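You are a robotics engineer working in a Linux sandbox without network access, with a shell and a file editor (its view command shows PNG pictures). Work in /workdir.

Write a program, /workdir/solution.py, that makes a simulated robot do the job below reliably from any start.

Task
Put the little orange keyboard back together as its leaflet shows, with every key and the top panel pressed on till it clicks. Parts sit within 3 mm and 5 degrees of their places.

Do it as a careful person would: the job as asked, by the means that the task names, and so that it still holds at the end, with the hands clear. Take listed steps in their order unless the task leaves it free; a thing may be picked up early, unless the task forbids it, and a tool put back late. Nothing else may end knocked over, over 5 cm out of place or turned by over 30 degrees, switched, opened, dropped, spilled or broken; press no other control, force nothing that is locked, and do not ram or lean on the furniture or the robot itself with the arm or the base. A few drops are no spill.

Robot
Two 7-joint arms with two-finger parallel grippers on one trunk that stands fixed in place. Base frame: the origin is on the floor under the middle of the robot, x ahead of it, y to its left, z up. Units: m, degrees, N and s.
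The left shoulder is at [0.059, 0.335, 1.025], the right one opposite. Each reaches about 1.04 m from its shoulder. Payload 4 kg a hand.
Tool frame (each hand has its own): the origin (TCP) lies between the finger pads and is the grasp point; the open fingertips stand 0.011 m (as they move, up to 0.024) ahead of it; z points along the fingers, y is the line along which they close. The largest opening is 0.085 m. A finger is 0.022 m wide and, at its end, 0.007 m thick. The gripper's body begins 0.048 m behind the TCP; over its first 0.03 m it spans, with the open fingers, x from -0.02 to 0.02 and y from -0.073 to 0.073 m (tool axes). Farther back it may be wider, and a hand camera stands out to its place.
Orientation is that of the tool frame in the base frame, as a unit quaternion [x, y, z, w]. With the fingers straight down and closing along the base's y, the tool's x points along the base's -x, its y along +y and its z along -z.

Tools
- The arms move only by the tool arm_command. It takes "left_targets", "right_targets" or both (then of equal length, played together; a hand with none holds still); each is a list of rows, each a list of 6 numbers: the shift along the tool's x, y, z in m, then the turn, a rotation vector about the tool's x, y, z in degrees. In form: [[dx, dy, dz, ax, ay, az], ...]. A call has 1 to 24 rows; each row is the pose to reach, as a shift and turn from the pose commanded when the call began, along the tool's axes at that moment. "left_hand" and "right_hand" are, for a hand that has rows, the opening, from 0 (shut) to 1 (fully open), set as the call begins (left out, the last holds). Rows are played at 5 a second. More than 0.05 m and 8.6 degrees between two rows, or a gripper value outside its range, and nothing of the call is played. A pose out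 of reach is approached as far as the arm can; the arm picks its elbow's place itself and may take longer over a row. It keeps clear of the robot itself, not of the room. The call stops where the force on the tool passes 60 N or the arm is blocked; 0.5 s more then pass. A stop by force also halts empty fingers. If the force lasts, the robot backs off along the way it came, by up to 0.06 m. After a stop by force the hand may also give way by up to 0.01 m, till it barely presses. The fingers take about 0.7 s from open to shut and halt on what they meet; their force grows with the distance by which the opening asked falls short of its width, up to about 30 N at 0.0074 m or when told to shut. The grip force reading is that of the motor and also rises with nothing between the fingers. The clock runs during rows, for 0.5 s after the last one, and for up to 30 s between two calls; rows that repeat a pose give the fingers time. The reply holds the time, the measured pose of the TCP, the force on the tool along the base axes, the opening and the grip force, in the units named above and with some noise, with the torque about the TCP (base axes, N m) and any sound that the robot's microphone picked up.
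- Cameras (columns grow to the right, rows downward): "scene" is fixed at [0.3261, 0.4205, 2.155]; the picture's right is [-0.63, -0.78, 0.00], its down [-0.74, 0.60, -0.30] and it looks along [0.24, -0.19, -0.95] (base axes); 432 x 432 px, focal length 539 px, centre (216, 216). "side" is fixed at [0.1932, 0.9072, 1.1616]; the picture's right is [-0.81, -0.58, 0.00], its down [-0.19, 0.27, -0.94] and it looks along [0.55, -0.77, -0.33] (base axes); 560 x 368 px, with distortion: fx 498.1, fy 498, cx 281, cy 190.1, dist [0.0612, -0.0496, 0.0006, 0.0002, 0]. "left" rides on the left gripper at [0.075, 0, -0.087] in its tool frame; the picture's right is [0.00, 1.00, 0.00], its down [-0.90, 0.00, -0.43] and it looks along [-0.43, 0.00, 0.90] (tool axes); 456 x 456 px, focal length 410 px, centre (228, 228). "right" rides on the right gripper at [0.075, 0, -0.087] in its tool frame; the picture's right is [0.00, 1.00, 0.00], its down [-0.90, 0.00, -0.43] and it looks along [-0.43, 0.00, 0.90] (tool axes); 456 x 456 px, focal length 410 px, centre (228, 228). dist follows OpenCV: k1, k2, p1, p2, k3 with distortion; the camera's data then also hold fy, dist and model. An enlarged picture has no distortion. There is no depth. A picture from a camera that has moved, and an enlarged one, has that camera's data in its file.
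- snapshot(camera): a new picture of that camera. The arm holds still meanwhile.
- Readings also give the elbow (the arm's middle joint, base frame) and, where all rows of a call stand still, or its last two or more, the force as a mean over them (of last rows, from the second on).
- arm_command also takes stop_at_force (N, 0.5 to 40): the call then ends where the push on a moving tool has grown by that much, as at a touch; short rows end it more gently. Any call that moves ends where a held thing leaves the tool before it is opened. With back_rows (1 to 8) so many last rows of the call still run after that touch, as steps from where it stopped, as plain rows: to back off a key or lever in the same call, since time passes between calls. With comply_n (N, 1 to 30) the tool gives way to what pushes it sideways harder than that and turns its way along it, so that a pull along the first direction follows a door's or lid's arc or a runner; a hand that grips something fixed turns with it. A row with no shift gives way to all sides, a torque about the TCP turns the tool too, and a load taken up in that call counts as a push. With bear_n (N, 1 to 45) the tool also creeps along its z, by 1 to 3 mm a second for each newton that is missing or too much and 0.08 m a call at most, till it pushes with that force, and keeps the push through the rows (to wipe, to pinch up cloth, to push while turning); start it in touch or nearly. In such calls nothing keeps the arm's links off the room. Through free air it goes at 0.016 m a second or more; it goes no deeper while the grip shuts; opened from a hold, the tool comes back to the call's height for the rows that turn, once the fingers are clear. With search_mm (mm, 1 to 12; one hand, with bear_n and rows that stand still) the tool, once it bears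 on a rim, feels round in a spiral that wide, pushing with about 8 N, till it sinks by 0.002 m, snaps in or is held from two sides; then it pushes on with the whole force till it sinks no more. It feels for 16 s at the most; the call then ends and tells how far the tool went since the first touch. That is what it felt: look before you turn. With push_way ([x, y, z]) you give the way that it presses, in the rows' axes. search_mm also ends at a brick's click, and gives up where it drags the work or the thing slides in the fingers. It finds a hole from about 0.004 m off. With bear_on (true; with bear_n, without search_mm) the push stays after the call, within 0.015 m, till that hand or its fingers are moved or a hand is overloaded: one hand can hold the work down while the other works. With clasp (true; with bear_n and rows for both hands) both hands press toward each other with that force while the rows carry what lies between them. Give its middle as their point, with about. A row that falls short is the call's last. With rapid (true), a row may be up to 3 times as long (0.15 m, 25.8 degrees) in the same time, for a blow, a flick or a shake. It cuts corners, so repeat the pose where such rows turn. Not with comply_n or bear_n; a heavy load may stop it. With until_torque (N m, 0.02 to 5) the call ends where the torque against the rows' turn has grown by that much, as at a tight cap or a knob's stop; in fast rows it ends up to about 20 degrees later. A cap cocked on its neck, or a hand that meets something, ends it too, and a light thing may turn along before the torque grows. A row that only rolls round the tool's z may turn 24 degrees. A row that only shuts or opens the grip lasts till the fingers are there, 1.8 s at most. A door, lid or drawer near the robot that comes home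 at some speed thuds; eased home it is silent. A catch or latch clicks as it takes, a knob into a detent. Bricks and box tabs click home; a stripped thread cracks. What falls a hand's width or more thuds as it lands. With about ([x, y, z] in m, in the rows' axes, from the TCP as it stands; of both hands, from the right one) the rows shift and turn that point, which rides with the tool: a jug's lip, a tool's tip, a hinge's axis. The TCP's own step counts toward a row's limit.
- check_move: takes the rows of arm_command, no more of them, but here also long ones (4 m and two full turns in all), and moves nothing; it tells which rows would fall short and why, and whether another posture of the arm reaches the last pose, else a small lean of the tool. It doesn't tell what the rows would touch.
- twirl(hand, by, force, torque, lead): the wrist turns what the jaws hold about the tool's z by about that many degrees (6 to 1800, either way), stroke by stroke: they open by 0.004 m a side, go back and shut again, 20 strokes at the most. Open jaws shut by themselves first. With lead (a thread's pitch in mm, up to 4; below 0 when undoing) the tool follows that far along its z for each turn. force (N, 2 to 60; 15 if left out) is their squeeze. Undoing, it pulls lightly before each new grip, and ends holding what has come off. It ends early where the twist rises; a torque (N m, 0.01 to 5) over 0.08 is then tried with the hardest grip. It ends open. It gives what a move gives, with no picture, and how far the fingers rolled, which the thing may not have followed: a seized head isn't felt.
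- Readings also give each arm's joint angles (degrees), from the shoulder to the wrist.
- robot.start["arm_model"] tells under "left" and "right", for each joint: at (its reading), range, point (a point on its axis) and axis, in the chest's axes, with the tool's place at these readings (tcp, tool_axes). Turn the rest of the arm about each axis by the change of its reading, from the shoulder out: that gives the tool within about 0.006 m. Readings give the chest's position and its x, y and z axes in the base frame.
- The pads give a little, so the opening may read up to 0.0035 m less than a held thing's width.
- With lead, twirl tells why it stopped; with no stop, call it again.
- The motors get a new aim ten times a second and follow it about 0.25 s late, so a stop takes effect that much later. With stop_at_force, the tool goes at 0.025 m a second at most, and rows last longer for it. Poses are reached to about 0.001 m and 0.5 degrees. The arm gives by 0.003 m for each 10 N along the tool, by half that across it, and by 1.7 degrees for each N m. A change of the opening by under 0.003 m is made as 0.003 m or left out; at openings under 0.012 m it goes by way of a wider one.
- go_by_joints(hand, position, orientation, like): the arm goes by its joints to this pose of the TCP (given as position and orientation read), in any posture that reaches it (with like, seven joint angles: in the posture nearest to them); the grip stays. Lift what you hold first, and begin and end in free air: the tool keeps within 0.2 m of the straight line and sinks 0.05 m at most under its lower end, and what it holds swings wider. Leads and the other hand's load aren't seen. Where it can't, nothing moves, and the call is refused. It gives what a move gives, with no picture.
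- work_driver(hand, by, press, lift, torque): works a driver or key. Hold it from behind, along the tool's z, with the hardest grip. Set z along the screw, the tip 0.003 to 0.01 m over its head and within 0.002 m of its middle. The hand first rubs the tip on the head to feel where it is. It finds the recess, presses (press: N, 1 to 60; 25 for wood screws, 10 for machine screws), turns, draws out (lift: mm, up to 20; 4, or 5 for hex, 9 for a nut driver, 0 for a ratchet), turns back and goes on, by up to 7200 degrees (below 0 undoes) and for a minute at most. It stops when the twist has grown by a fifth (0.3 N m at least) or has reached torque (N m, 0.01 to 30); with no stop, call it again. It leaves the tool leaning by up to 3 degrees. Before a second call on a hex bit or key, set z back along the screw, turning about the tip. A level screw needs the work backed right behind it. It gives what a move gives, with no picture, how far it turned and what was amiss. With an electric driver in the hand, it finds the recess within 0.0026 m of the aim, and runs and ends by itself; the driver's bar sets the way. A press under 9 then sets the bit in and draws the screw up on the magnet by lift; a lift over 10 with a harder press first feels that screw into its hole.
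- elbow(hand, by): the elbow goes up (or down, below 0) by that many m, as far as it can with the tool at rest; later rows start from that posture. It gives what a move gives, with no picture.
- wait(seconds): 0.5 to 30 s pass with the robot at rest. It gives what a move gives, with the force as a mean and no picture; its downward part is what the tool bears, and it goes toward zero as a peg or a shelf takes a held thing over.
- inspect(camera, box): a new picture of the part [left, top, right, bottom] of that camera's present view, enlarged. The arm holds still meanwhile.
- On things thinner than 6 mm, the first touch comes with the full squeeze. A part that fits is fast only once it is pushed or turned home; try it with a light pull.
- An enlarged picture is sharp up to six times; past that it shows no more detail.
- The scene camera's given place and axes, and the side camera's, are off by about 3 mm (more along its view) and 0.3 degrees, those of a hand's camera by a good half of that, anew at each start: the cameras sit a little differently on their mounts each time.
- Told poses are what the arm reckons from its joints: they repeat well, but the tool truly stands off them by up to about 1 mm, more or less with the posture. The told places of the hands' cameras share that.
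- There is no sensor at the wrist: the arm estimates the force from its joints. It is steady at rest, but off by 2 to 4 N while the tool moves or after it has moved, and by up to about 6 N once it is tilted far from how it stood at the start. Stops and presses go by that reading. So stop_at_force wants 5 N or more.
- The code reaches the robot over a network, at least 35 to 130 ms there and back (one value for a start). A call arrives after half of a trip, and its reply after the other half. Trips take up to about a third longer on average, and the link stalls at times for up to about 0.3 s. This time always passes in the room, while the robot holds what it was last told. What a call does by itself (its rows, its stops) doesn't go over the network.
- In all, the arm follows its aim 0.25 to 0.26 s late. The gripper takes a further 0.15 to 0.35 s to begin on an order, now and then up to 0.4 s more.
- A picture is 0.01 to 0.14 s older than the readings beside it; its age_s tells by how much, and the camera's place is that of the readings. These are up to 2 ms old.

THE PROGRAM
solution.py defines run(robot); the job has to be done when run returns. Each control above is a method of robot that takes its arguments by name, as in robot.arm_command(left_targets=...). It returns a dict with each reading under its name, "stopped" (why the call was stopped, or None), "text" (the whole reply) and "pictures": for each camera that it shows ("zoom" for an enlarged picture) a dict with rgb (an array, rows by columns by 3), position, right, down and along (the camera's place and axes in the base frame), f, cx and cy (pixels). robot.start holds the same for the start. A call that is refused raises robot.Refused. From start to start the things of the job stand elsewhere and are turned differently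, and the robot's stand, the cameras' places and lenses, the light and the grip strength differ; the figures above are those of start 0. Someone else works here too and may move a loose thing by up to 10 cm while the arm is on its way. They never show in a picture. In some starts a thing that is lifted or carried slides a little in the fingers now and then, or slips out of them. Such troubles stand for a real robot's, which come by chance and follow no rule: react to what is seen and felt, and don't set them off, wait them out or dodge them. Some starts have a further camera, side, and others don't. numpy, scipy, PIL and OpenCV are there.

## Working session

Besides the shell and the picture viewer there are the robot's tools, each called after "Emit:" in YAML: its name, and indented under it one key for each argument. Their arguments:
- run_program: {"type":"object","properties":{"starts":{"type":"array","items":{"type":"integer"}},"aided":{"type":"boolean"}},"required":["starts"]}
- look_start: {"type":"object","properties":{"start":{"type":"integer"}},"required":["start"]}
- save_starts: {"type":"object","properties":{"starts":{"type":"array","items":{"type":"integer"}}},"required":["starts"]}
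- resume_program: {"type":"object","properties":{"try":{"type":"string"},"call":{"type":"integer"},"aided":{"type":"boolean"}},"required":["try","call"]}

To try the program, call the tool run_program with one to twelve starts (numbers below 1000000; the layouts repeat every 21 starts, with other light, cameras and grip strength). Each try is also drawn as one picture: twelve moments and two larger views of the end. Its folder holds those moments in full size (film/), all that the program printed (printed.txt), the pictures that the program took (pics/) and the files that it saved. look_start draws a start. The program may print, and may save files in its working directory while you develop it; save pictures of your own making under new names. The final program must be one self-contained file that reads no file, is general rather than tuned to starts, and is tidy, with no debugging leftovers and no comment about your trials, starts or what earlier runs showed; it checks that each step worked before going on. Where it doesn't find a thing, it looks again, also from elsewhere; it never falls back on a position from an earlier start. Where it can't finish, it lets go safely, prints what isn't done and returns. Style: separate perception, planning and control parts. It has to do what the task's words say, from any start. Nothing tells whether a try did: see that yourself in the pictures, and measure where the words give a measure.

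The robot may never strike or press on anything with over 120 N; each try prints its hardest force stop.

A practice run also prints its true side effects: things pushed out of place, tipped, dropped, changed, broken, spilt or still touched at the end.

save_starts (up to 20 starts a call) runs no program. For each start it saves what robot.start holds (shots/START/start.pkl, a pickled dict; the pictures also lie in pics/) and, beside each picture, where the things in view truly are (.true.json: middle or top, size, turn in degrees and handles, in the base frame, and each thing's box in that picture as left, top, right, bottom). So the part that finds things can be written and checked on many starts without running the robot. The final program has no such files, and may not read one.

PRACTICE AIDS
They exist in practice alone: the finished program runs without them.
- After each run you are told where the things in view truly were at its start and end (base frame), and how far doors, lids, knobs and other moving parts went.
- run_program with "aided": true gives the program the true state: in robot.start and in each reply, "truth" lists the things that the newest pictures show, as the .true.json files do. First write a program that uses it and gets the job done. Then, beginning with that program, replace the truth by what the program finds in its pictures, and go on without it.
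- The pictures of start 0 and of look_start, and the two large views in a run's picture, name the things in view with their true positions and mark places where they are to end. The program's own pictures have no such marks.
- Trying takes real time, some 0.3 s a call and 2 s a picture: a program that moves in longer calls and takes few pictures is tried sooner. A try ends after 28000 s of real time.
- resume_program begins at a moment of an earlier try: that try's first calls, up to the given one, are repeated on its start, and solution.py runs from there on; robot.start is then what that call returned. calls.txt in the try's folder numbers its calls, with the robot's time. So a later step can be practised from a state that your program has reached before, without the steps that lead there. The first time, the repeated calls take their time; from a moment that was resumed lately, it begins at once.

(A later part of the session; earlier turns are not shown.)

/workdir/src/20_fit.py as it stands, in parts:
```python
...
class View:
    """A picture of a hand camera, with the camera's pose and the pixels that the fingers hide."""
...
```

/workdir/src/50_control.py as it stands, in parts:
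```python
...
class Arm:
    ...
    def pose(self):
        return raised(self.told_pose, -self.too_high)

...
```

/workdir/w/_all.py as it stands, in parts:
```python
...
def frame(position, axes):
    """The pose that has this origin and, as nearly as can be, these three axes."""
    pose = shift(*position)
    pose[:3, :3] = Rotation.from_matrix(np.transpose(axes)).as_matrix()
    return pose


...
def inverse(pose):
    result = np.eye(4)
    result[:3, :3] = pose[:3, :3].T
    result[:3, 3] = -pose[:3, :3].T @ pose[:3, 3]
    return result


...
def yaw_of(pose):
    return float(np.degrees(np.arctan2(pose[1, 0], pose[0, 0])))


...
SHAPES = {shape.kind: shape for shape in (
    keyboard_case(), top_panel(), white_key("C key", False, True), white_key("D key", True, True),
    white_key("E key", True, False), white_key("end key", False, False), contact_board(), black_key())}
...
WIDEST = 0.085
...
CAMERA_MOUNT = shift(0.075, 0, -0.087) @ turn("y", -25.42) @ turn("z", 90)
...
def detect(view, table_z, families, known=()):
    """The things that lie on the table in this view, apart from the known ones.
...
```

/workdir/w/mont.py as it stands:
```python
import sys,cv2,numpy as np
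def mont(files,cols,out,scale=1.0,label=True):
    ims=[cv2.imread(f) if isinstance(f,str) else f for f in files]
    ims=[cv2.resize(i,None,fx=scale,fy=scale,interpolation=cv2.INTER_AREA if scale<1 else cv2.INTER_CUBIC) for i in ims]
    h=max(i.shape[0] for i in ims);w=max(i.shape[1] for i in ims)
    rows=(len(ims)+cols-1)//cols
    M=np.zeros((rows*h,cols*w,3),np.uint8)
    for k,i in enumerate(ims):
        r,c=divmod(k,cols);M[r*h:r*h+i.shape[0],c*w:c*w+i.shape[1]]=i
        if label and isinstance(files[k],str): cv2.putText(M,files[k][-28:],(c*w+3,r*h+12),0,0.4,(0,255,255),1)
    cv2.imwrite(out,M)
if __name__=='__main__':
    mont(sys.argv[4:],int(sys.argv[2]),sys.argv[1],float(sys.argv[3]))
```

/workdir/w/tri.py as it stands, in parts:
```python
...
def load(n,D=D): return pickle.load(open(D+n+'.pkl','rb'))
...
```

Emit:
run_program:
  starts: [20,63,64,65,66,67,68,69,70,71]

```text
start 20: the program ran to its end; ended at 855 s after 604 calls; force stops 0; side effects: none; picture: runs/054_start20/film.png
truly, at the start (base frame, m): keyboard case middle [0.713, 0.107, 0.764], turned -88.0 degrees; contact board middle [0.854, 0.256, 0.745], turned -92.0 degrees; black key middle [0.757, 0.473, 0.753], turned -103.0 degrees; black key middle [0.647, 0.55, 0.753], turned -87.0 degrees; black key middle [0.741, -0.283, 0.753], turned -82.0 degrees; black key middle [0.658, -0.325, 0.753], turned -91.0 degrees; black key middle [0.637, -0.374, 0.753], turned -120.0 degrees; white key middle [0.701, -0.119, 0.748], turned -87.0 degrees; white key middle [0.68, 0.254, 0.748], turned -90.0 degrees; white key middle [0.744, 0.354, 0.748], turned -86.0 degrees; white key middle [0.683, 0.427, 0.748], turned -90.0 degrees; white key middle [0.612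, -0.047, 0.748], turned -84.0 degrees; white key middle [0.667, -0.234, 0.748], turned -82.0 degrees; white key middle [0.71, -0.179, 0.748], turned -84.0 degrees; white key middle [0.72, 0.295, 0.748], turned -92.0 degrees; top panel middle [0.85, -0.162, 0.749], turned -91.0 degrees
truly, at the end (base frame, m): keyboard case middle [0.662, 0.101, 0.764], turned -87.0 degrees; contact board middle [0.667, 0.101, 0.753], turned -87.0 degrees; black key middle [0.667, 0.172, 0.773], turned -87.0 degrees; black key middle [0.668, 0.148, 0.773], turned -87.0 degrees; black key middle [0.67, 0.101, 0.773], turned -87.0 degrees; black key middle [0.672, 0.078, 0.773], turned -87.0 degrees; black key middle [0.673, 0.054, 0.773], turned -87.0 degrees; white key middle [0.646, 0.112, 0.768], turned -87.0 degrees; white key middle [0.644, 0.159, 0.768], turned -87.0 degrees; white key middle [0.645, 0.135, 0.768], turned -87.0 degrees; white key middle [0.643, 0.182, 0.768], turned -87.0 degrees; white key middle [0.648, 0.088, 0.768], turned -87.0 degrees; white key middle [0.649, 0.065, 0.768], turned -87.0 degrees; white key middle [0.65, 0.041, 0.768], turned -87.0 degrees; white key middle [0.651, 0.018, 0.768], turned -87.0 degrees; top panel middle [0.727, 0.104, 0.787], turned -87.0 degrees
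Trying again: the board left the fingers.

start 63: the program ran to its end; ended at 824 s after 582 calls; force stops 0; side effects: none; picture: runs/054_start63/film.png
truly, at the start (base frame, m): keyboard case middle [0.674, 0.09, 0.764], turned -85.0 degrees; contact board middle [0.873, 0.377, 0.745], turned -93.0 degrees; black key middle [0.733, 0.482, 0.753], turned -92.0 degrees; black key middle [0.751, 0.545, 0.753], turned -128.0 degrees; black key middle [0.645, -0.28, 0.753], turned -74.0 degrees; black key middle [0.827, -0.359, 0.753], turned -74.0 degrees; black key middle [0.682, -0.336, 0.753], turned -107.0 degrees; white key middle [0.702, -0.123, 0.748], turned -87.0 degrees; white key middle [0.673, 0.256, 0.748], turned -87.0 degrees; white key middle [0.67, 0.35, 0.748], turned -95.0 degrees; white key middle [0.681, 0.41, 0.748], turned -96.0 degrees; white key middle [0.705, -0.073, 0.748], turned -91.0 degrees; white key middle [0.713, -0.223, 0.748], turned -95.0 degrees; white key middle [0.697, -0.175, 0.748], turned -91.0 degrees; white key middle [0.715, 0.303, 0.748], turned -89.0 degrees; top panel middle [0.843, -0.116, 0.749], turned -87.0 degrees
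truly, at the end (base frame, m): keyboard case middle [0.675, 0.09, 0.764], turned -86.0 degrees; contact board middle [0.681, 0.091, 0.753], turned 95.0 degrees; black key middle [0.678, 0.161, 0.773], turned -86.0 degrees; black key middle [0.68, 0.137, 0.773], turned -86.0 degrees; black key middle [0.683, 0.091, 0.773], turned -85.0 degrees; black key middle [0.687, 0.044, 0.773], turned -86.0 degrees; black key middle [0.685, 0.067, 0.773], turned -85.0 degrees; white key middle [0.659, 0.1, 0.768], turned -86.0 degrees; white key middle [0.655, 0.147, 0.768], turned -85.0 degrees; white key middle [0.657, 0.124, 0.768], turned -85.0 degrees; white key middle [0.654, 0.171, 0.768], turned -85.0 degrees; white key middle [0.661, 0.077, 0.768], turned -86.0 degrees; white key middle [0.663, 0.054, 0.768], turned -86.0 degrees; white key middle [0.665, 0.03, 0.768], turned -86.0 degrees; white key middle [0.666, 0.007, 0.768], turned -86.0 degrees; top panel middle [0.74, 0.095, 0.787], turned -86.0 degrees
Trying again: the C key doesn't lie as it did.

start 64: the program ran to its end; ended at 796 s after 586 calls; force stops 0; side effects: none; picture: runs/054_start64/film.png
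truly, at the start (base frame, m): keyboard case middle [0.714, 0.081, 0.764], turned -89.0 degrees; contact board middle [0.834, 0.367, 0.745], turned -96.0 degrees; black key middle [0.735, 0.477, 0.753], turned -79.0 degrees; black key middle [0.616, 0.523, 0.753], turned -55.0 degrees; black key middle [0.647, -0.265, 0.753], turned -101.0 degrees; black key middle [0.692, -0.333, 0.753], turned -89.0 degrees; black key middle [0.588, -0.386, 0.753], turned -60.0 degrees; white key middle [0.728, -0.119, 0.748], turned -85.0 degrees; white key middle [0.665, 0.248, 0.748], turned -82.0 degrees; white key middle [0.716, 0.349, 0.748], turned -90.0 degrees; white key middle [0.648, 0.406, 0.748], turned -97.0 degrees; white key middle [0.727, -0.068, 0.748], turned -87.0 degrees; white key middle [0.707, -0.217, 0.748], turned -94.0 degrees; white key middle [0.669, -0.166, 0.748], turned -89.0 degrees; white key middle [0.715, 0.303, 0.748], turned -89.0 degrees; top panel middle [0.882, -0.204, 0.749], turned -70.0 degrees
truly, at the end (base frame, m): keyboard case middle [0.714, 0.081, 0.764], turned -89.0 degrees; contact board middle [0.72, 0.081, 0.753], turned 91.0 degrees; black key middle [0.721, 0.151, 0.773], turned -89.0 degrees; black key middle [0.722, 0.081, 0.773], turned -89.0 degrees; black key middle [0.722, 0.128, 0.773], turned -89.0 degrees; black key middle [0.723, 0.034, 0.773], turned -89.0 degrees; black key middle [0.723, 0.057, 0.773], turned -89.0 degrees; white key middle [0.699, 0.092, 0.768], turned -89.0 degrees; white key middle [0.698, 0.139, 0.768], turned -89.0 degrees; white key middle [0.698, 0.116, 0.768], turned -89.0 degrees; white key middle [0.698, 0.163, 0.768], turned -89.0 degrees; white key middle [0.699, 0.069, 0.768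], turned -89.0 degrees; white key middle [0.699, 0.045, 0.768], turned -89.0 degrees; white key middle [0.7, 0.022, 0.768], turned -89.0 degrees; white key middle [0.7, -0.002, 0.768], turned -89.0 degrees; top panel middle [0.779, 0.082, 0.787], turned -89.0 degrees
Trying again: the board doesn't lie as it did.
Trying again: the black key doesn't lie as it did.

start 65: the program ran to its end; ended at 783 s after 608 calls; force stops 0; side effects: none; picture: runs/054_start65/film.png
truly, at the start (base frame, m): keyboard case middle [0.698, 0.085, 0.764], turned -87.0 degrees; contact board middle [0.857, 0.366, 0.745], turned -98.0 degrees; black key middle [0.728, 0.476, 0.753], turned -84.0 degrees; black key middle [0.701, 0.555, 0.753], turned -102.0 degrees; black key middle [0.721, -0.28, 0.753], turned -98.0 degrees; black key middle [0.737, -0.315, 0.753], turned -92.0 degrees; black key middle [0.769, -0.387, 0.753], turned -111.0 degrees; white key middle [0.7, -0.122, 0.748], turned -98.0 degrees; white key middle [0.723, 0.244, 0.748], turned -76.0 degrees; white key middle [0.703, 0.366, 0.748], turned -86.0 degrees; white key middle [0.651, 0.418, 0.748], turned -88.0 degrees; white key middle [0.731, -0.071, 0.748], turned -90.0 degrees; white key middle [0.681, -0.231, 0.748], turned -84.0 degrees; white key middle [0.698, -0.179, 0.748], turned -85.0 degrees; white key middle [0.732, 0.315, 0.748], turned -85.0 degrees; top panel middle [0.849, -0.211, 0.749], turned -89.0 degrees
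truly, at the end (base frame, m): keyboard case middle [0.698, 0.085, 0.764], turned -87.0 degrees; contact board middle [0.704, 0.086, 0.753], turned 93.0 degrees; black key middle [0.702, 0.156, 0.773], turned -87.0 degrees; black key middle [0.709, 0.039, 0.773], turned -87.0 degrees; black key middle [0.704, 0.133, 0.773], turned -87.0 degrees; black key middle [0.706, 0.086, 0.773], turned -87.0 degrees; black key middle [0.708, 0.062, 0.773], turned -87.0 degrees; white key middle [0.682, 0.096, 0.768], turned -87.0 degrees; white key middle [0.685, 0.049, 0.768], turned -87.0 degrees; white key middle [0.681, 0.12, 0.768], turned -87.0 degrees; white key middle [0.678, 0.167, 0.768], turned -87.0 degrees; white key middle [0.68, 0.143, 0.768], turned -87.0 degrees; white key middle [0.684, 0.073, 0.768], turned -87.0 degrees; white key middle [0.686, 0.026, 0.768], turned -87.0 degrees; white key middle [0.688, 0.002, 0.768], turned -87.0 degrees; top panel middle [0.763, 0.089, 0.787], turned -87.0 degrees

start 66: the program ran to its end; ended at 775 s after 589 calls; force stops 0; side effects: none; picture: runs/054_start66/film.png
truly, at the start (base frame, m): keyboard case middle [0.7, 0.104, 0.764], turned -92.0 degrees; contact board middle [0.841, 0.316, 0.745], turned -93.0 degrees; black key middle [0.763, 0.483, 0.753], turned -87.0 degrees; black key middle [0.632, 0.506, 0.753], turned -101.0 degrees; black key middle [0.603, -0.308, 0.753], turned -115.0 degrees; black key middle [0.759, -0.316, 0.753], turned -70.0 degrees; black key middle [0.738, -0.41, 0.753], turned -111.0 degrees; white key middle [0.703, -0.122, 0.748], turned -86.0 degrees; white key middle [0.712, 0.257, 0.748], turned -88.0 degrees; white key middle [0.624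, 0.361, 0.748], turned -95.0 degrees; white key middle [0.694, 0.41, 0.748], turned -91.0 degrees; white key middle [0.723, -0.059, 0.748], turned -93.0 degrees; white key middle [0.67, -0.23, 0.748], turned -77.0 degrees; white key middle [0.711, -0.172, 0.748], turned -90.0 degrees; white key middle [0.652, 0.316, 0.748], turned -89.0 degrees; top panel middle [0.854, -0.15, 0.749], turned -90.0 degrees
truly, at the end (base frame, m): keyboard case middle [0.702, 0.104, 0.764], turned -92.0 degrees; contact board middle [0.707, 0.104, 0.753], turned -92.0 degrees; black key middle [0.713, 0.174, 0.773], turned -92.0 degrees; black key middle [0.712, 0.15, 0.773], turned -92.0 degrees; black key middle [0.709, 0.08, 0.773], turned -93.0 degrees; black key middle [0.71, 0.103, 0.773], turned -93.0 degrees; black key middle [0.708, 0.056, 0.773], turned -92.0 degrees; white key middle [0.687, 0.116, 0.768], turned -92.0 degrees; white key middle [0.689, 0.163, 0.768], turned -92.0 degrees; white key middle [0.688, 0.14, 0.768], turned -92.0 degrees; white key middle [0.69, 0.187, 0.768], turned -92.0 degrees; white key middle [0.686, 0.093, 0.768], turned -92.0 degrees; white key middle [0.685, 0.069, 0.768], turned -92.0 degrees; white key middle [0.684, 0.046, 0.768], turned -92.0 degrees; white key middle [0.683, 0.022, 0.768], turned -92.0 degrees; top panel middle [0.766, 0.101, 0.787], turned -92.0 degrees

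start 67: the program ran to its end; ended at 771 s after 570 calls; force stops 0; side effects: none; picture: runs/054_start67/film.png
truly, at the start (base frame, m): keyboard case middle [0.688, 0.084, 0.764], turned -87.0 degrees; contact board middle [0.855, 0.329, 0.745], turned -85.0 degrees; black key middle [0.713, 0.477, 0.753], turned -94.0 degrees; black key middle [0.598, 0.476, 0.753], turned -92.0 degrees; black key middle [0.629, -0.285, 0.753], turned -97.0 degrees; black key middle [0.754, -0.308, 0.753], turned -96.0 degrees; black key middle [0.62, -0.363, 0.753], turned -106.0 degrees; white key middle [0.675, -0.116, 0.748], turned -83.0 degrees; white key middle [0.68, 0.236, 0.748], turned -99.0 degrees; white key middle [0.73, 0.369, 0.748], turned -91.0 degrees; white key middle [0.727, 0.424, 0.748], turned -85.0 degrees; white key middle [0.691, -0.064, 0.748], turned -93.0 degrees; white key middle [0.655, -0.234, 0.748], turned -89.0 degrees; white key middle [0.721, -0.172, 0.748], turned -95.0 degrees; white key middle [0.691, 0.314, 0.748], turned -78.0 degrees; top panel middle [0.852, -0.144, 0.749], turned -89.0 degrees
truly, at the end (base frame, m): keyboard case middle [0.689, 0.084, 0.764], turned -87.0 degrees; contact board middle [0.695, 0.084, 0.753], turned -87.0 degrees; black key middle [0.694, 0.155, 0.773], turned -87.0 degrees; black key middle [0.695, 0.131, 0.773], turned -87.0 degrees; black key middle [0.697, 0.084, 0.773], turned -87.0 degrees; black key middle [0.698, 0.061, 0.773], turned -87.0 degrees; black key middle [0.699, 0.037, 0.773], turned -87.0 degrees; white key middle [0.673, 0.095, 0.768], turned -88.0 degrees; white key middle [0.671, 0.142, 0.768], turned -87.0 degrees; white key middle [0.672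, 0.119, 0.768], turned -87.0 degrees; white key middle [0.67, 0.165, 0.768], turned -87.0 degrees; white key middle [0.675, 0.048, 0.768], turned -87.0 degrees; white key middle [0.674, 0.072, 0.768], turned -87.0 degrees; white key middle [0.676, 0.025, 0.768], turned -87.0 degrees; white key middle [0.677, 0.001, 0.768], turned -87.0 degrees; top panel middle [0.754, 0.087, 0.787], turned -87.0 degrees

start 68: the program ran to its end; ended at 766 s after 574 calls; force stops 0; side effects: none; picture: runs/054_start68/film.png
truly, at the start (base frame, m): keyboard case middle [0.726, 0.081, 0.764], turned -91.0 degrees; contact board middle [0.864, 0.247, 0.745], turned -82.0 degrees; black key middle [0.63, 0.464, 0.753], turned -84.0 degrees; black key middle [0.615, 0.515, 0.753], turned -93.0 degrees; black key middle [0.724, -0.269, 0.753], turned -80.0 degrees; black key middle [0.741, -0.316, 0.753], turned -75.0 degrees; black key middle [0.664, -0.369, 0.753], turned -89.0 degrees; white key middle [0.728, -0.122, 0.748], turned -89.0 degrees; white key middle [0.738, 0.253, 0.748], turned -86.0 degrees; white key middle [0.742, 0.371, 0.748], turned -89.0 degrees; white key middle [0.698, 0.419, 0.748], turned -97.0 degrees; white key middle [0.693, -0.074, 0.748], turned -89.0 degrees; white key middle [0.711, -0.224, 0.748], turned -92.0 degrees; white key middle [0.701, -0.181, 0.748], turned -90.0 degrees; white key middle [0.732, 0.331, 0.748], turned -90.0 degrees; top panel middle [0.875, -0.211, 0.749], turned -95.0 degrees
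truly, at the end (base frame, m): keyboard case middle [0.704, 0.082, 0.764], turned -91.0 degrees; contact board middle [0.709, 0.082, 0.753], turned -91.0 degrees; black key middle [0.713, 0.152, 0.773], turned -91.0 degrees; black key middle [0.711, 0.035, 0.773], turned -91.0 degrees; black key middle [0.712, 0.129, 0.773], turned -91.0 degrees; black key middle [0.712, 0.082, 0.773], turned -91.0 degrees; black key middle [0.711, 0.058, 0.773], turned -91.0 degrees; white key middle [0.688, 0.094, 0.768], turned -91.0 degrees; white key middle [0.689, 0.141, 0.768], turned -91.0 degrees; white key middle [0.687, 0.023, 0.768], turned -91.0 degrees; white key middle [0.689, 0.164, 0.768], turned -91.0 degrees; white key middle [0.688, 0.07, 0.768], turned -91.0 degrees; white key middle [0.688, 0.047, 0.768], turned -91.0 degrees; white key middle [0.689, 0.117, 0.768], turned -91.0 degrees; white key middle [0.687, 0.0, 0.768], turned -91.0 degrees; top panel middle [0.768, 0.081, 0.787], turned -91.0 degrees

start 69: the program ran to its end; ended at 1035 s after 707 calls; force stops 0; side effects: none; picture: runs/054_start69/film.png
truly, at the start (base frame, m): keyboard case middle [0.679, 0.096, 0.764], turned -97.0 degrees; contact board middle [0.828, 0.37, 0.745], turned -86.0 degrees; black key middle [0.582, 0.469, 0.753], turned -73.0 degrees; black key middle [0.611, 0.544, 0.753], turned -54.0 degrees; black key middle [0.726, -0.283, 0.753], turned -97.0 degrees; black key middle [0.722, -0.335, 0.753], turned -91.0 degrees; black key middle [0.674, -0.39, 0.753], turned -60.0 degrees; white key middle [0.655, -0.122, 0.748], turned -85.0 degrees; white key middle [0.713, 0.251, 0.748], turned -94.0 degrees; white key middle [0.713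, 0.367, 0.748], turned -93.0 degrees; white key middle [0.72, 0.423, 0.748], turned -87.0 degrees; white key middle [0.697, -0.074, 0.748], turned -88.0 degrees; white key middle [0.732, -0.231, 0.748], turned -92.0 degrees; white key middle [0.728, -0.177, 0.748], turned -84.0 degrees; white key middle [0.679, 0.31, 0.748], turned -92.0 degrees; top panel middle [0.85, -0.17, 0.749], turned -90.0 degrees
truly, at the end (base frame, m): keyboard case middle [0.68, 0.097, 0.764], turned -97.0 degrees; contact board middle [0.685, 0.097, 0.753], turned 83.0 degrees; black key middle [0.696, 0.166, 0.773], turned -97.0 degrees; black key middle [0.693, 0.142, 0.773], turned -97.0 degrees; black key middle [0.688, 0.096, 0.773], turned -97.0 degrees; black key middle [0.685, 0.073, 0.773], turned -97.0 degrees; black key middle [0.682, 0.049, 0.773], turned -97.0 degrees; white key middle [0.674, 0.18, 0.768], turned -97.0 degrees; white key middle [0.671, 0.157, 0.768], turned -97.0 degrees; white key middle [0.669, 0.134, 0.768], turned -97.0 degrees; white key middle [0.666, 0.11, 0.768], turned -97.0 degrees; white key middle [0.663, 0.087, 0.768], turned -97.0 degrees; white key middle [0.66, 0.064, 0.768], turned -97.0 degrees; white key middle [0.658, 0.04, 0.768], turned -97.0 degrees; white key middle [0.655, 0.017, 0.768], turned -97.0 degrees; top panel middle [0.744, 0.089, 0.787], turned -97.0 degrees
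Trying again: the C key left the fingers.

start 70: the program ran to its end; ended at 814 s after 620 calls; force stops 0; side effects: none; picture: runs/054_start70/film.png
truly, at the start (base frame, m): keyboard case middle [0.689, 0.081, 0.764], turned -92.0 degrees; contact board middle [0.83, 0.316, 0.745], turned -85.0 degrees; black key middle [0.661, 0.462, 0.753], turned -72.0 degrees; black key middle [0.635, 0.525, 0.753], turned -95.0 degrees; black key middle [0.7, -0.277, 0.753], turned -93.0 degrees; black key middle [0.71, -0.324, 0.753], turned -75.0 degrees; black key middle [0.593, -0.365, 0.753], turned -95.0 degrees; white key middle [0.647, -0.124, 0.748], turned -94.0 degrees; white key middle [0.662, 0.247, 0.748], turned -101.0 degrees; white key middle [0.676, 0.36, 0.748], turned -86.0 degrees; white key middle [0.718, 0.409, 0.748], turned -96.0 degrees; white key middle [0.764, -0.073, 0.748], turned -92.0 degrees; white key middle [0.679, -0.235, 0.748], turned -85.0 degrees; white key middle [0.638, -0.17, 0.748], turned -92.0 degrees; white key middle [0.712, 0.309, 0.748], turned -96.0 degrees; top panel middle [0.849, -0.224, 0.749], turned -91.0 degrees
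truly, at the end (base frame, m): keyboard case middle [0.69, 0.08, 0.764], turned -92.0 degrees; contact board middle [0.695, 0.081, 0.753], turned 88.0 degrees; black key middle [0.7, 0.151, 0.773], turned -92.0 degrees; black key middle [0.697, 0.033, 0.773], turned -92.0 degrees; black key middle [0.7, 0.127, 0.773], turned -92.0 degrees; black key middle [0.698, 0.08, 0.773], turned -92.0 degrees; black key middle [0.697, 0.057, 0.773], turned -92.0 degrees; white key middle [0.675, 0.093, 0.768], turned -92.0 degrees; white key middle [0.676, 0.14, 0.768], turned -92.0 degrees; white key middle [0.676, 0.116, 0.768], turned -92.0 degrees; white key middle [0.677, 0.163, 0.768], turned -92.0 degrees; white key middle [0.674, 0.069, 0.768], turned -92.0 degrees; white key middle [0.673, 0.046, 0.768], turned -92.0 degrees; white key middle [0.673, 0.022, 0.768], turned -92.0 degrees; white key middle [0.672, -0.001, 0.768], turned -92.0 degrees; top panel middle [0.755, 0.078, 0.787], turned -92.0 degrees
Trying again: the black key left the fingers.

start 71: the program ran to its end; ended at 815 s after 611 calls; force stops 0; side effects: none; picture: runs/054_start71/film.png
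truly, at the start (base frame, m): keyboard case middle [0.735, 0.109, 0.764], turned -89.0 degrees; contact board middle [0.891, 0.381, 0.745], turned -77.0 degrees; black key middle [0.786, 0.347, 0.753], turned -100.0 degrees; black key middle [0.777, 0.476, 0.753], turned -107.0 degrees; black key middle [0.775, -0.242, 0.753], turned -107.0 degrees; black key middle [0.642, -0.296, 0.753], turned -78.0 degrees; black key middle [0.774, -0.304, 0.753], turned -92.0 degrees; white key middle [0.74, -0.124, 0.748], turned -95.0 degrees; white key middle [0.731, 0.253, 0.748], turned -91.0 degrees; white key middle [0.635, 0.358, 0.748], turned -79.0 degrees; white key middle [0.711, 0.413, 0.748], turned -89.0 degrees; white key middle [0.619, -0.059, 0.748], turned -83.0 degrees; white key middle [0.627, -0.231, 0.748], turned -80.0 degrees; white key middle [0.693, -0.18, 0.748], turned -90.0 degrees; white key middle [0.743, 0.298, 0.748], turned -87.0 degrees; top panel middle [0.876, -0.22, 0.749], turned -93.0 degrees
truly, at the end (base frame, m): keyboard case middle [0.704, 0.109, 0.764], turned -90.0 degrees; contact board middle [0.709, 0.109, 0.753], turned -90.0 degrees; black key middle [0.712, 0.179, 0.773], turned -90.0 degrees; black key middle [0.712, 0.062, 0.773], turned -90.0 degrees; black key middle [0.712, 0.156, 0.773], turned -90.0 degrees; black key middle [0.712, 0.085, 0.773], turned -90.0 degrees; black key middle [0.712, 0.109, 0.773], turned -90.0 degrees; white key middle [0.688, 0.121, 0.768], turned -90.0 degrees; white key middle [0.688, 0.074, 0.768], turned -90.0 degrees; white key middle [0.688, 0.144, 0.768], turned -90.0 degrees; white key middle [0.688, 0.191, 0.768], turned -90.0 degrees; white key middle [0.688, 0.168,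 0.768], turned -90.0 degrees; white key middle [0.688, 0.097, 0.768], turned -90.0 degrees; white key middle [0.688, 0.05, 0.768], turned -90.0 degrees; white key middle [0.688, 0.027, 0.768], turned -90.0 degrees; top panel middle [0.768, 0.109, 0.787], turned -90.0 degrees
Trying again: the black key left the fingers.
Trying again: the black key doesn't lie as it did.
```

```bash
cd /workdir; ls runs/054_start20 runs/054_start20/film; ls runs/054_start20/pics | head -8; ls runs/054_start20/pics | wc -l; cat runs/054_start20/pics/$(ls runs/054_start20/pics | grep json | sed -n 8p); echo; sed -n 1,110p runs/054_start20/calls.txt | awk '{printf "%s:%s:%s ", $1,$2,substr($4,1,4)}'
```

```text
runs/054_start20:
calls.txt
film
film.png
pics
printed.txt
solution.py

runs/054_start20/film:
00_0s.png
01_38s.png
02_81s.png
03_111s.png
04_153s.png
05_200s.png
06_282s.png
07_348s.png
08_438s.png
09_547s.png
10_748s.png
11_855s.png
000_left.json
000_left.png
000_right.json
000_right.png
000_scene.json
000_scene.png
000_side.json
000_side.png
340
{"position": [0.7383, -0.1205, 1.1894], "right": [0.0052, -1.0, -0.0046], "down": [-1.0, -0.0052, -0.0042], "along": [0.0042, 0.0046, -1.0], "f": 410.2, "cx": 228.0, "cy": 228.0, "age_s": 0.025}
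1:8.0:go_b 2:8.8:arm_ 3:16.5:go_b 4:17.4:arm_ 5:20.3:go_b 6:21.1:arm_ 7:21.3:snap 8:31.0:arm_ 9:31.2:snap 10:37.7:arm_ 11:37.8:snap 12:43.1:go_b 13:44.0:arm_ 14:46.6:go_b 15:47.4:arm_ 16:47.6:snap 17:53.0:arm_ 18:53.1:snap 19:59.6:go_b 20:61.0:arm_ 21:64.8:arm_ 22:65.7:arm_ 23:66.7:arm_ 24:68.2:arm_ 25:71.2:arm_ 26:71.3:snap 27:75.2:arm_ 28:80.5:go_b 29:82.0:arm_ 30:84.7:arm_ 31:85.5:arm_ 32:86.5:arm_ 33:87.3:arm_ 34:90.3:arm_ 35:90.5:snap 36:97.0:go_b 37:97.9:arm_ 38:98.0:snap 39:104.5:arm_ 40:104.6:snap 41:110.6:arm_ 42:110.7:snap 43:115.2:go_b 44:116.1:arm_ 45:127.5:go_b 46:128.4:arm_ 47:128.5:snap 48:132.8:arm_ 49:132.9:snap 50:136.2:go_b 51:137.1:arm_ 52:142.2:go_b 53:144.1:arm_ 54:148.0:arm_ 55:148.8:arm_ 56:149.8:arm_ 57:151.3:arm_ 58:153.2:arm_ 59:153.4:snap 60:159.9:go_b 61:161.3:arm_ 62:161.4:snap 63:162.9:arm_ 64:164.7:arm_ 65:164.9:snap 66:166.5:arm_ 67:167.9:arm_ 68:169.4:arm_ 69:169.5:snap 70:171.0:arm_ 71:172.6:arm_ 72:178.2:go_b 73:179.5:arm_ 74:179.6:snap 75:181.1:arm_ 76:181.2:snap 77:183.0:arm_ 78:183.1:snap 79:199.9:go_b 80:201.3:arm_ 81:201.5:snap 82:203.0:arm_ 83:204.8:arm_ 84:205.7:arm_ 85:205.8:snap 86:207.3:arm_ 87:207.4:snap 88:209.3:arm_ 89:211.9:arm_ 90:212.1:snap 91:214.3:arm_ 92:214.4:snap 93:215.5:arm_ 94:215.7:snap 95:217.0:arm_ 96:217.8:arm_ 97:219.8:arm_ 98:228.2:go_b 99:229.9:arm_ 100:230.0:snap 101:235.1:go_b 102:236.7:arm_ 103:236.8:snap 104:238.3:arm_ 105:240.1:arm_ 106:240.2:snap 107:241.7:arm_ 108:241.8:snap 109:243.5:arm_ 110:246.8:arm_ 
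```

View /workdir/runs/054_start20/film.png

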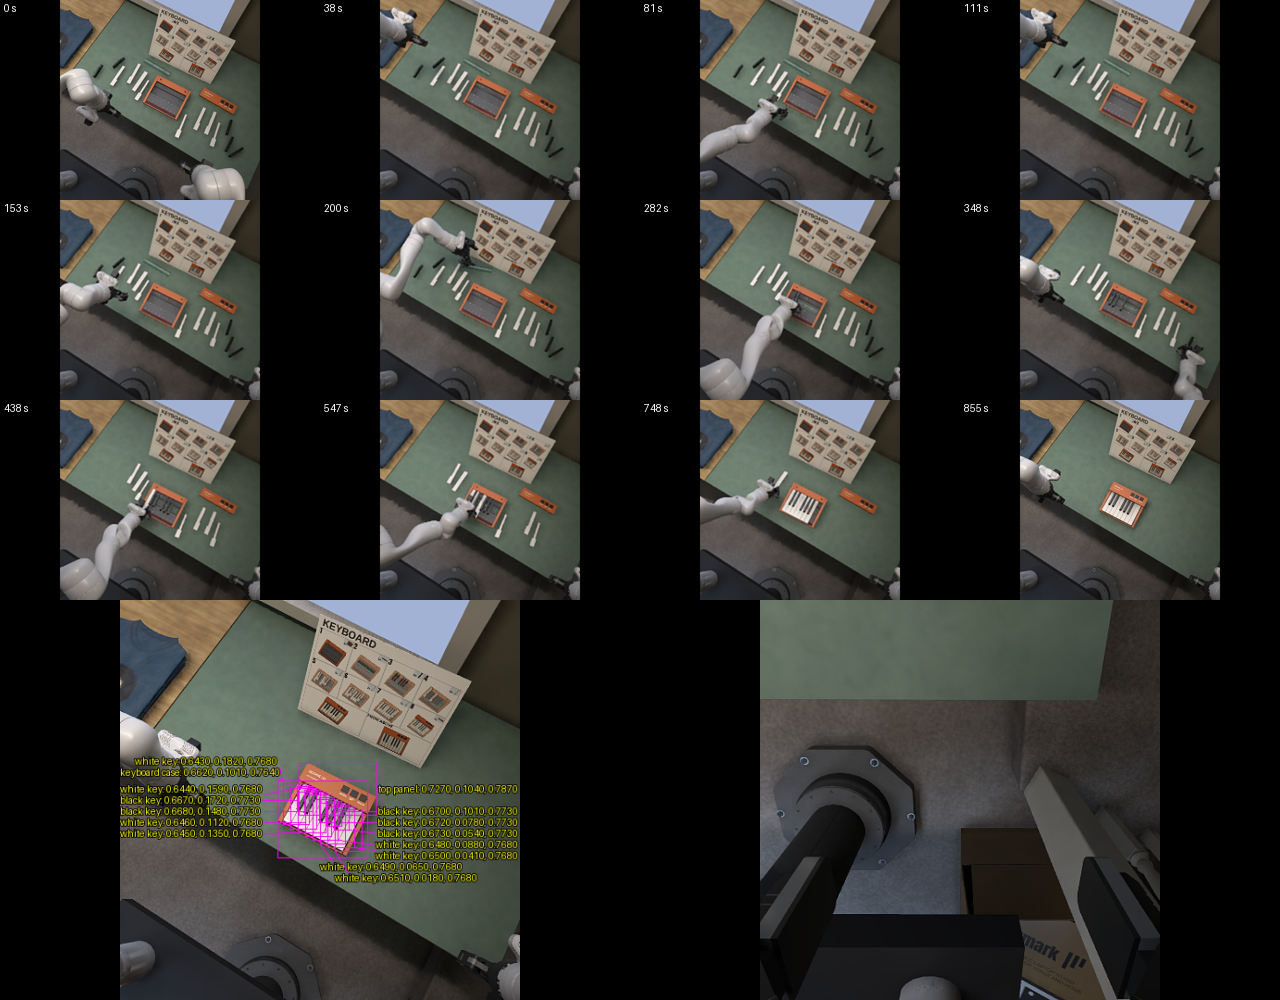

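```bash
cd /workdir/w; cat > t61.py <<'EOF'
from dev import *
def pic(f):
    p=json.load(open(f[:-4]+'.json')); p['rgb']=cv2.imread(f)[...,::-1]
    cam=frame(p['position'],[p['right'],p['down'],p['along']])
    return View(p,cam@inverse(CAMERA_MOUNT),CAMERA_MOUNT,WIDEST)
if sys.argv[1]=='track':
    for f in sorted(glob.glob('/workdir/runs/%s/pics/*_[lr]*.png'%sys.argv[2]))[2:int(sys.argv[3])]:
        v=pic(f)
        for c in detect(v,0.74,[[SHAPES['case']]]): print(os.path.basename(f),c.pose[:2,3]*1000,'%.1f'%yaw_of(c.pose),'%.2f'%c.support)
else:
    ims=[]
    for d in sorted(glob.glob('/workdir/runs/%s_start*'%sys.argv[2])):
        f=sorted(glob.glob(d+'/film/*.png'))[-1]; 
        fs=sorted(glob.glob(d+'/pics/*_[lr]*.png'),key=lambda f:int(os.path.basename(f).split('_')[0]))
        im=cv2.resize(cv2.imread(fs[-1]),(380,380),interpolation=cv2.INTER_AREA)
        cv2.putText(im,d.split('start')[1],(4,20),0,0.7,(0,255,255),2); ims.append(im)
    while len(ims)%4: ims.append(np.zeros_like(ims[0]))
    cv2.imwrite('a.png',np.vstack([np.hstack(ims[i:i+4]) for i in range(0,len(ims),4)]))
EOF
OMP_NUM_THREADS=1 python3 t61.py track 054_start20 22; rm -f a.png; python3 t61.py ends 054
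```

```text
009_left.png [713.87 106.99] 2.6 0.93
051_left.png [661.57 101.16] 3.3 0.93
```

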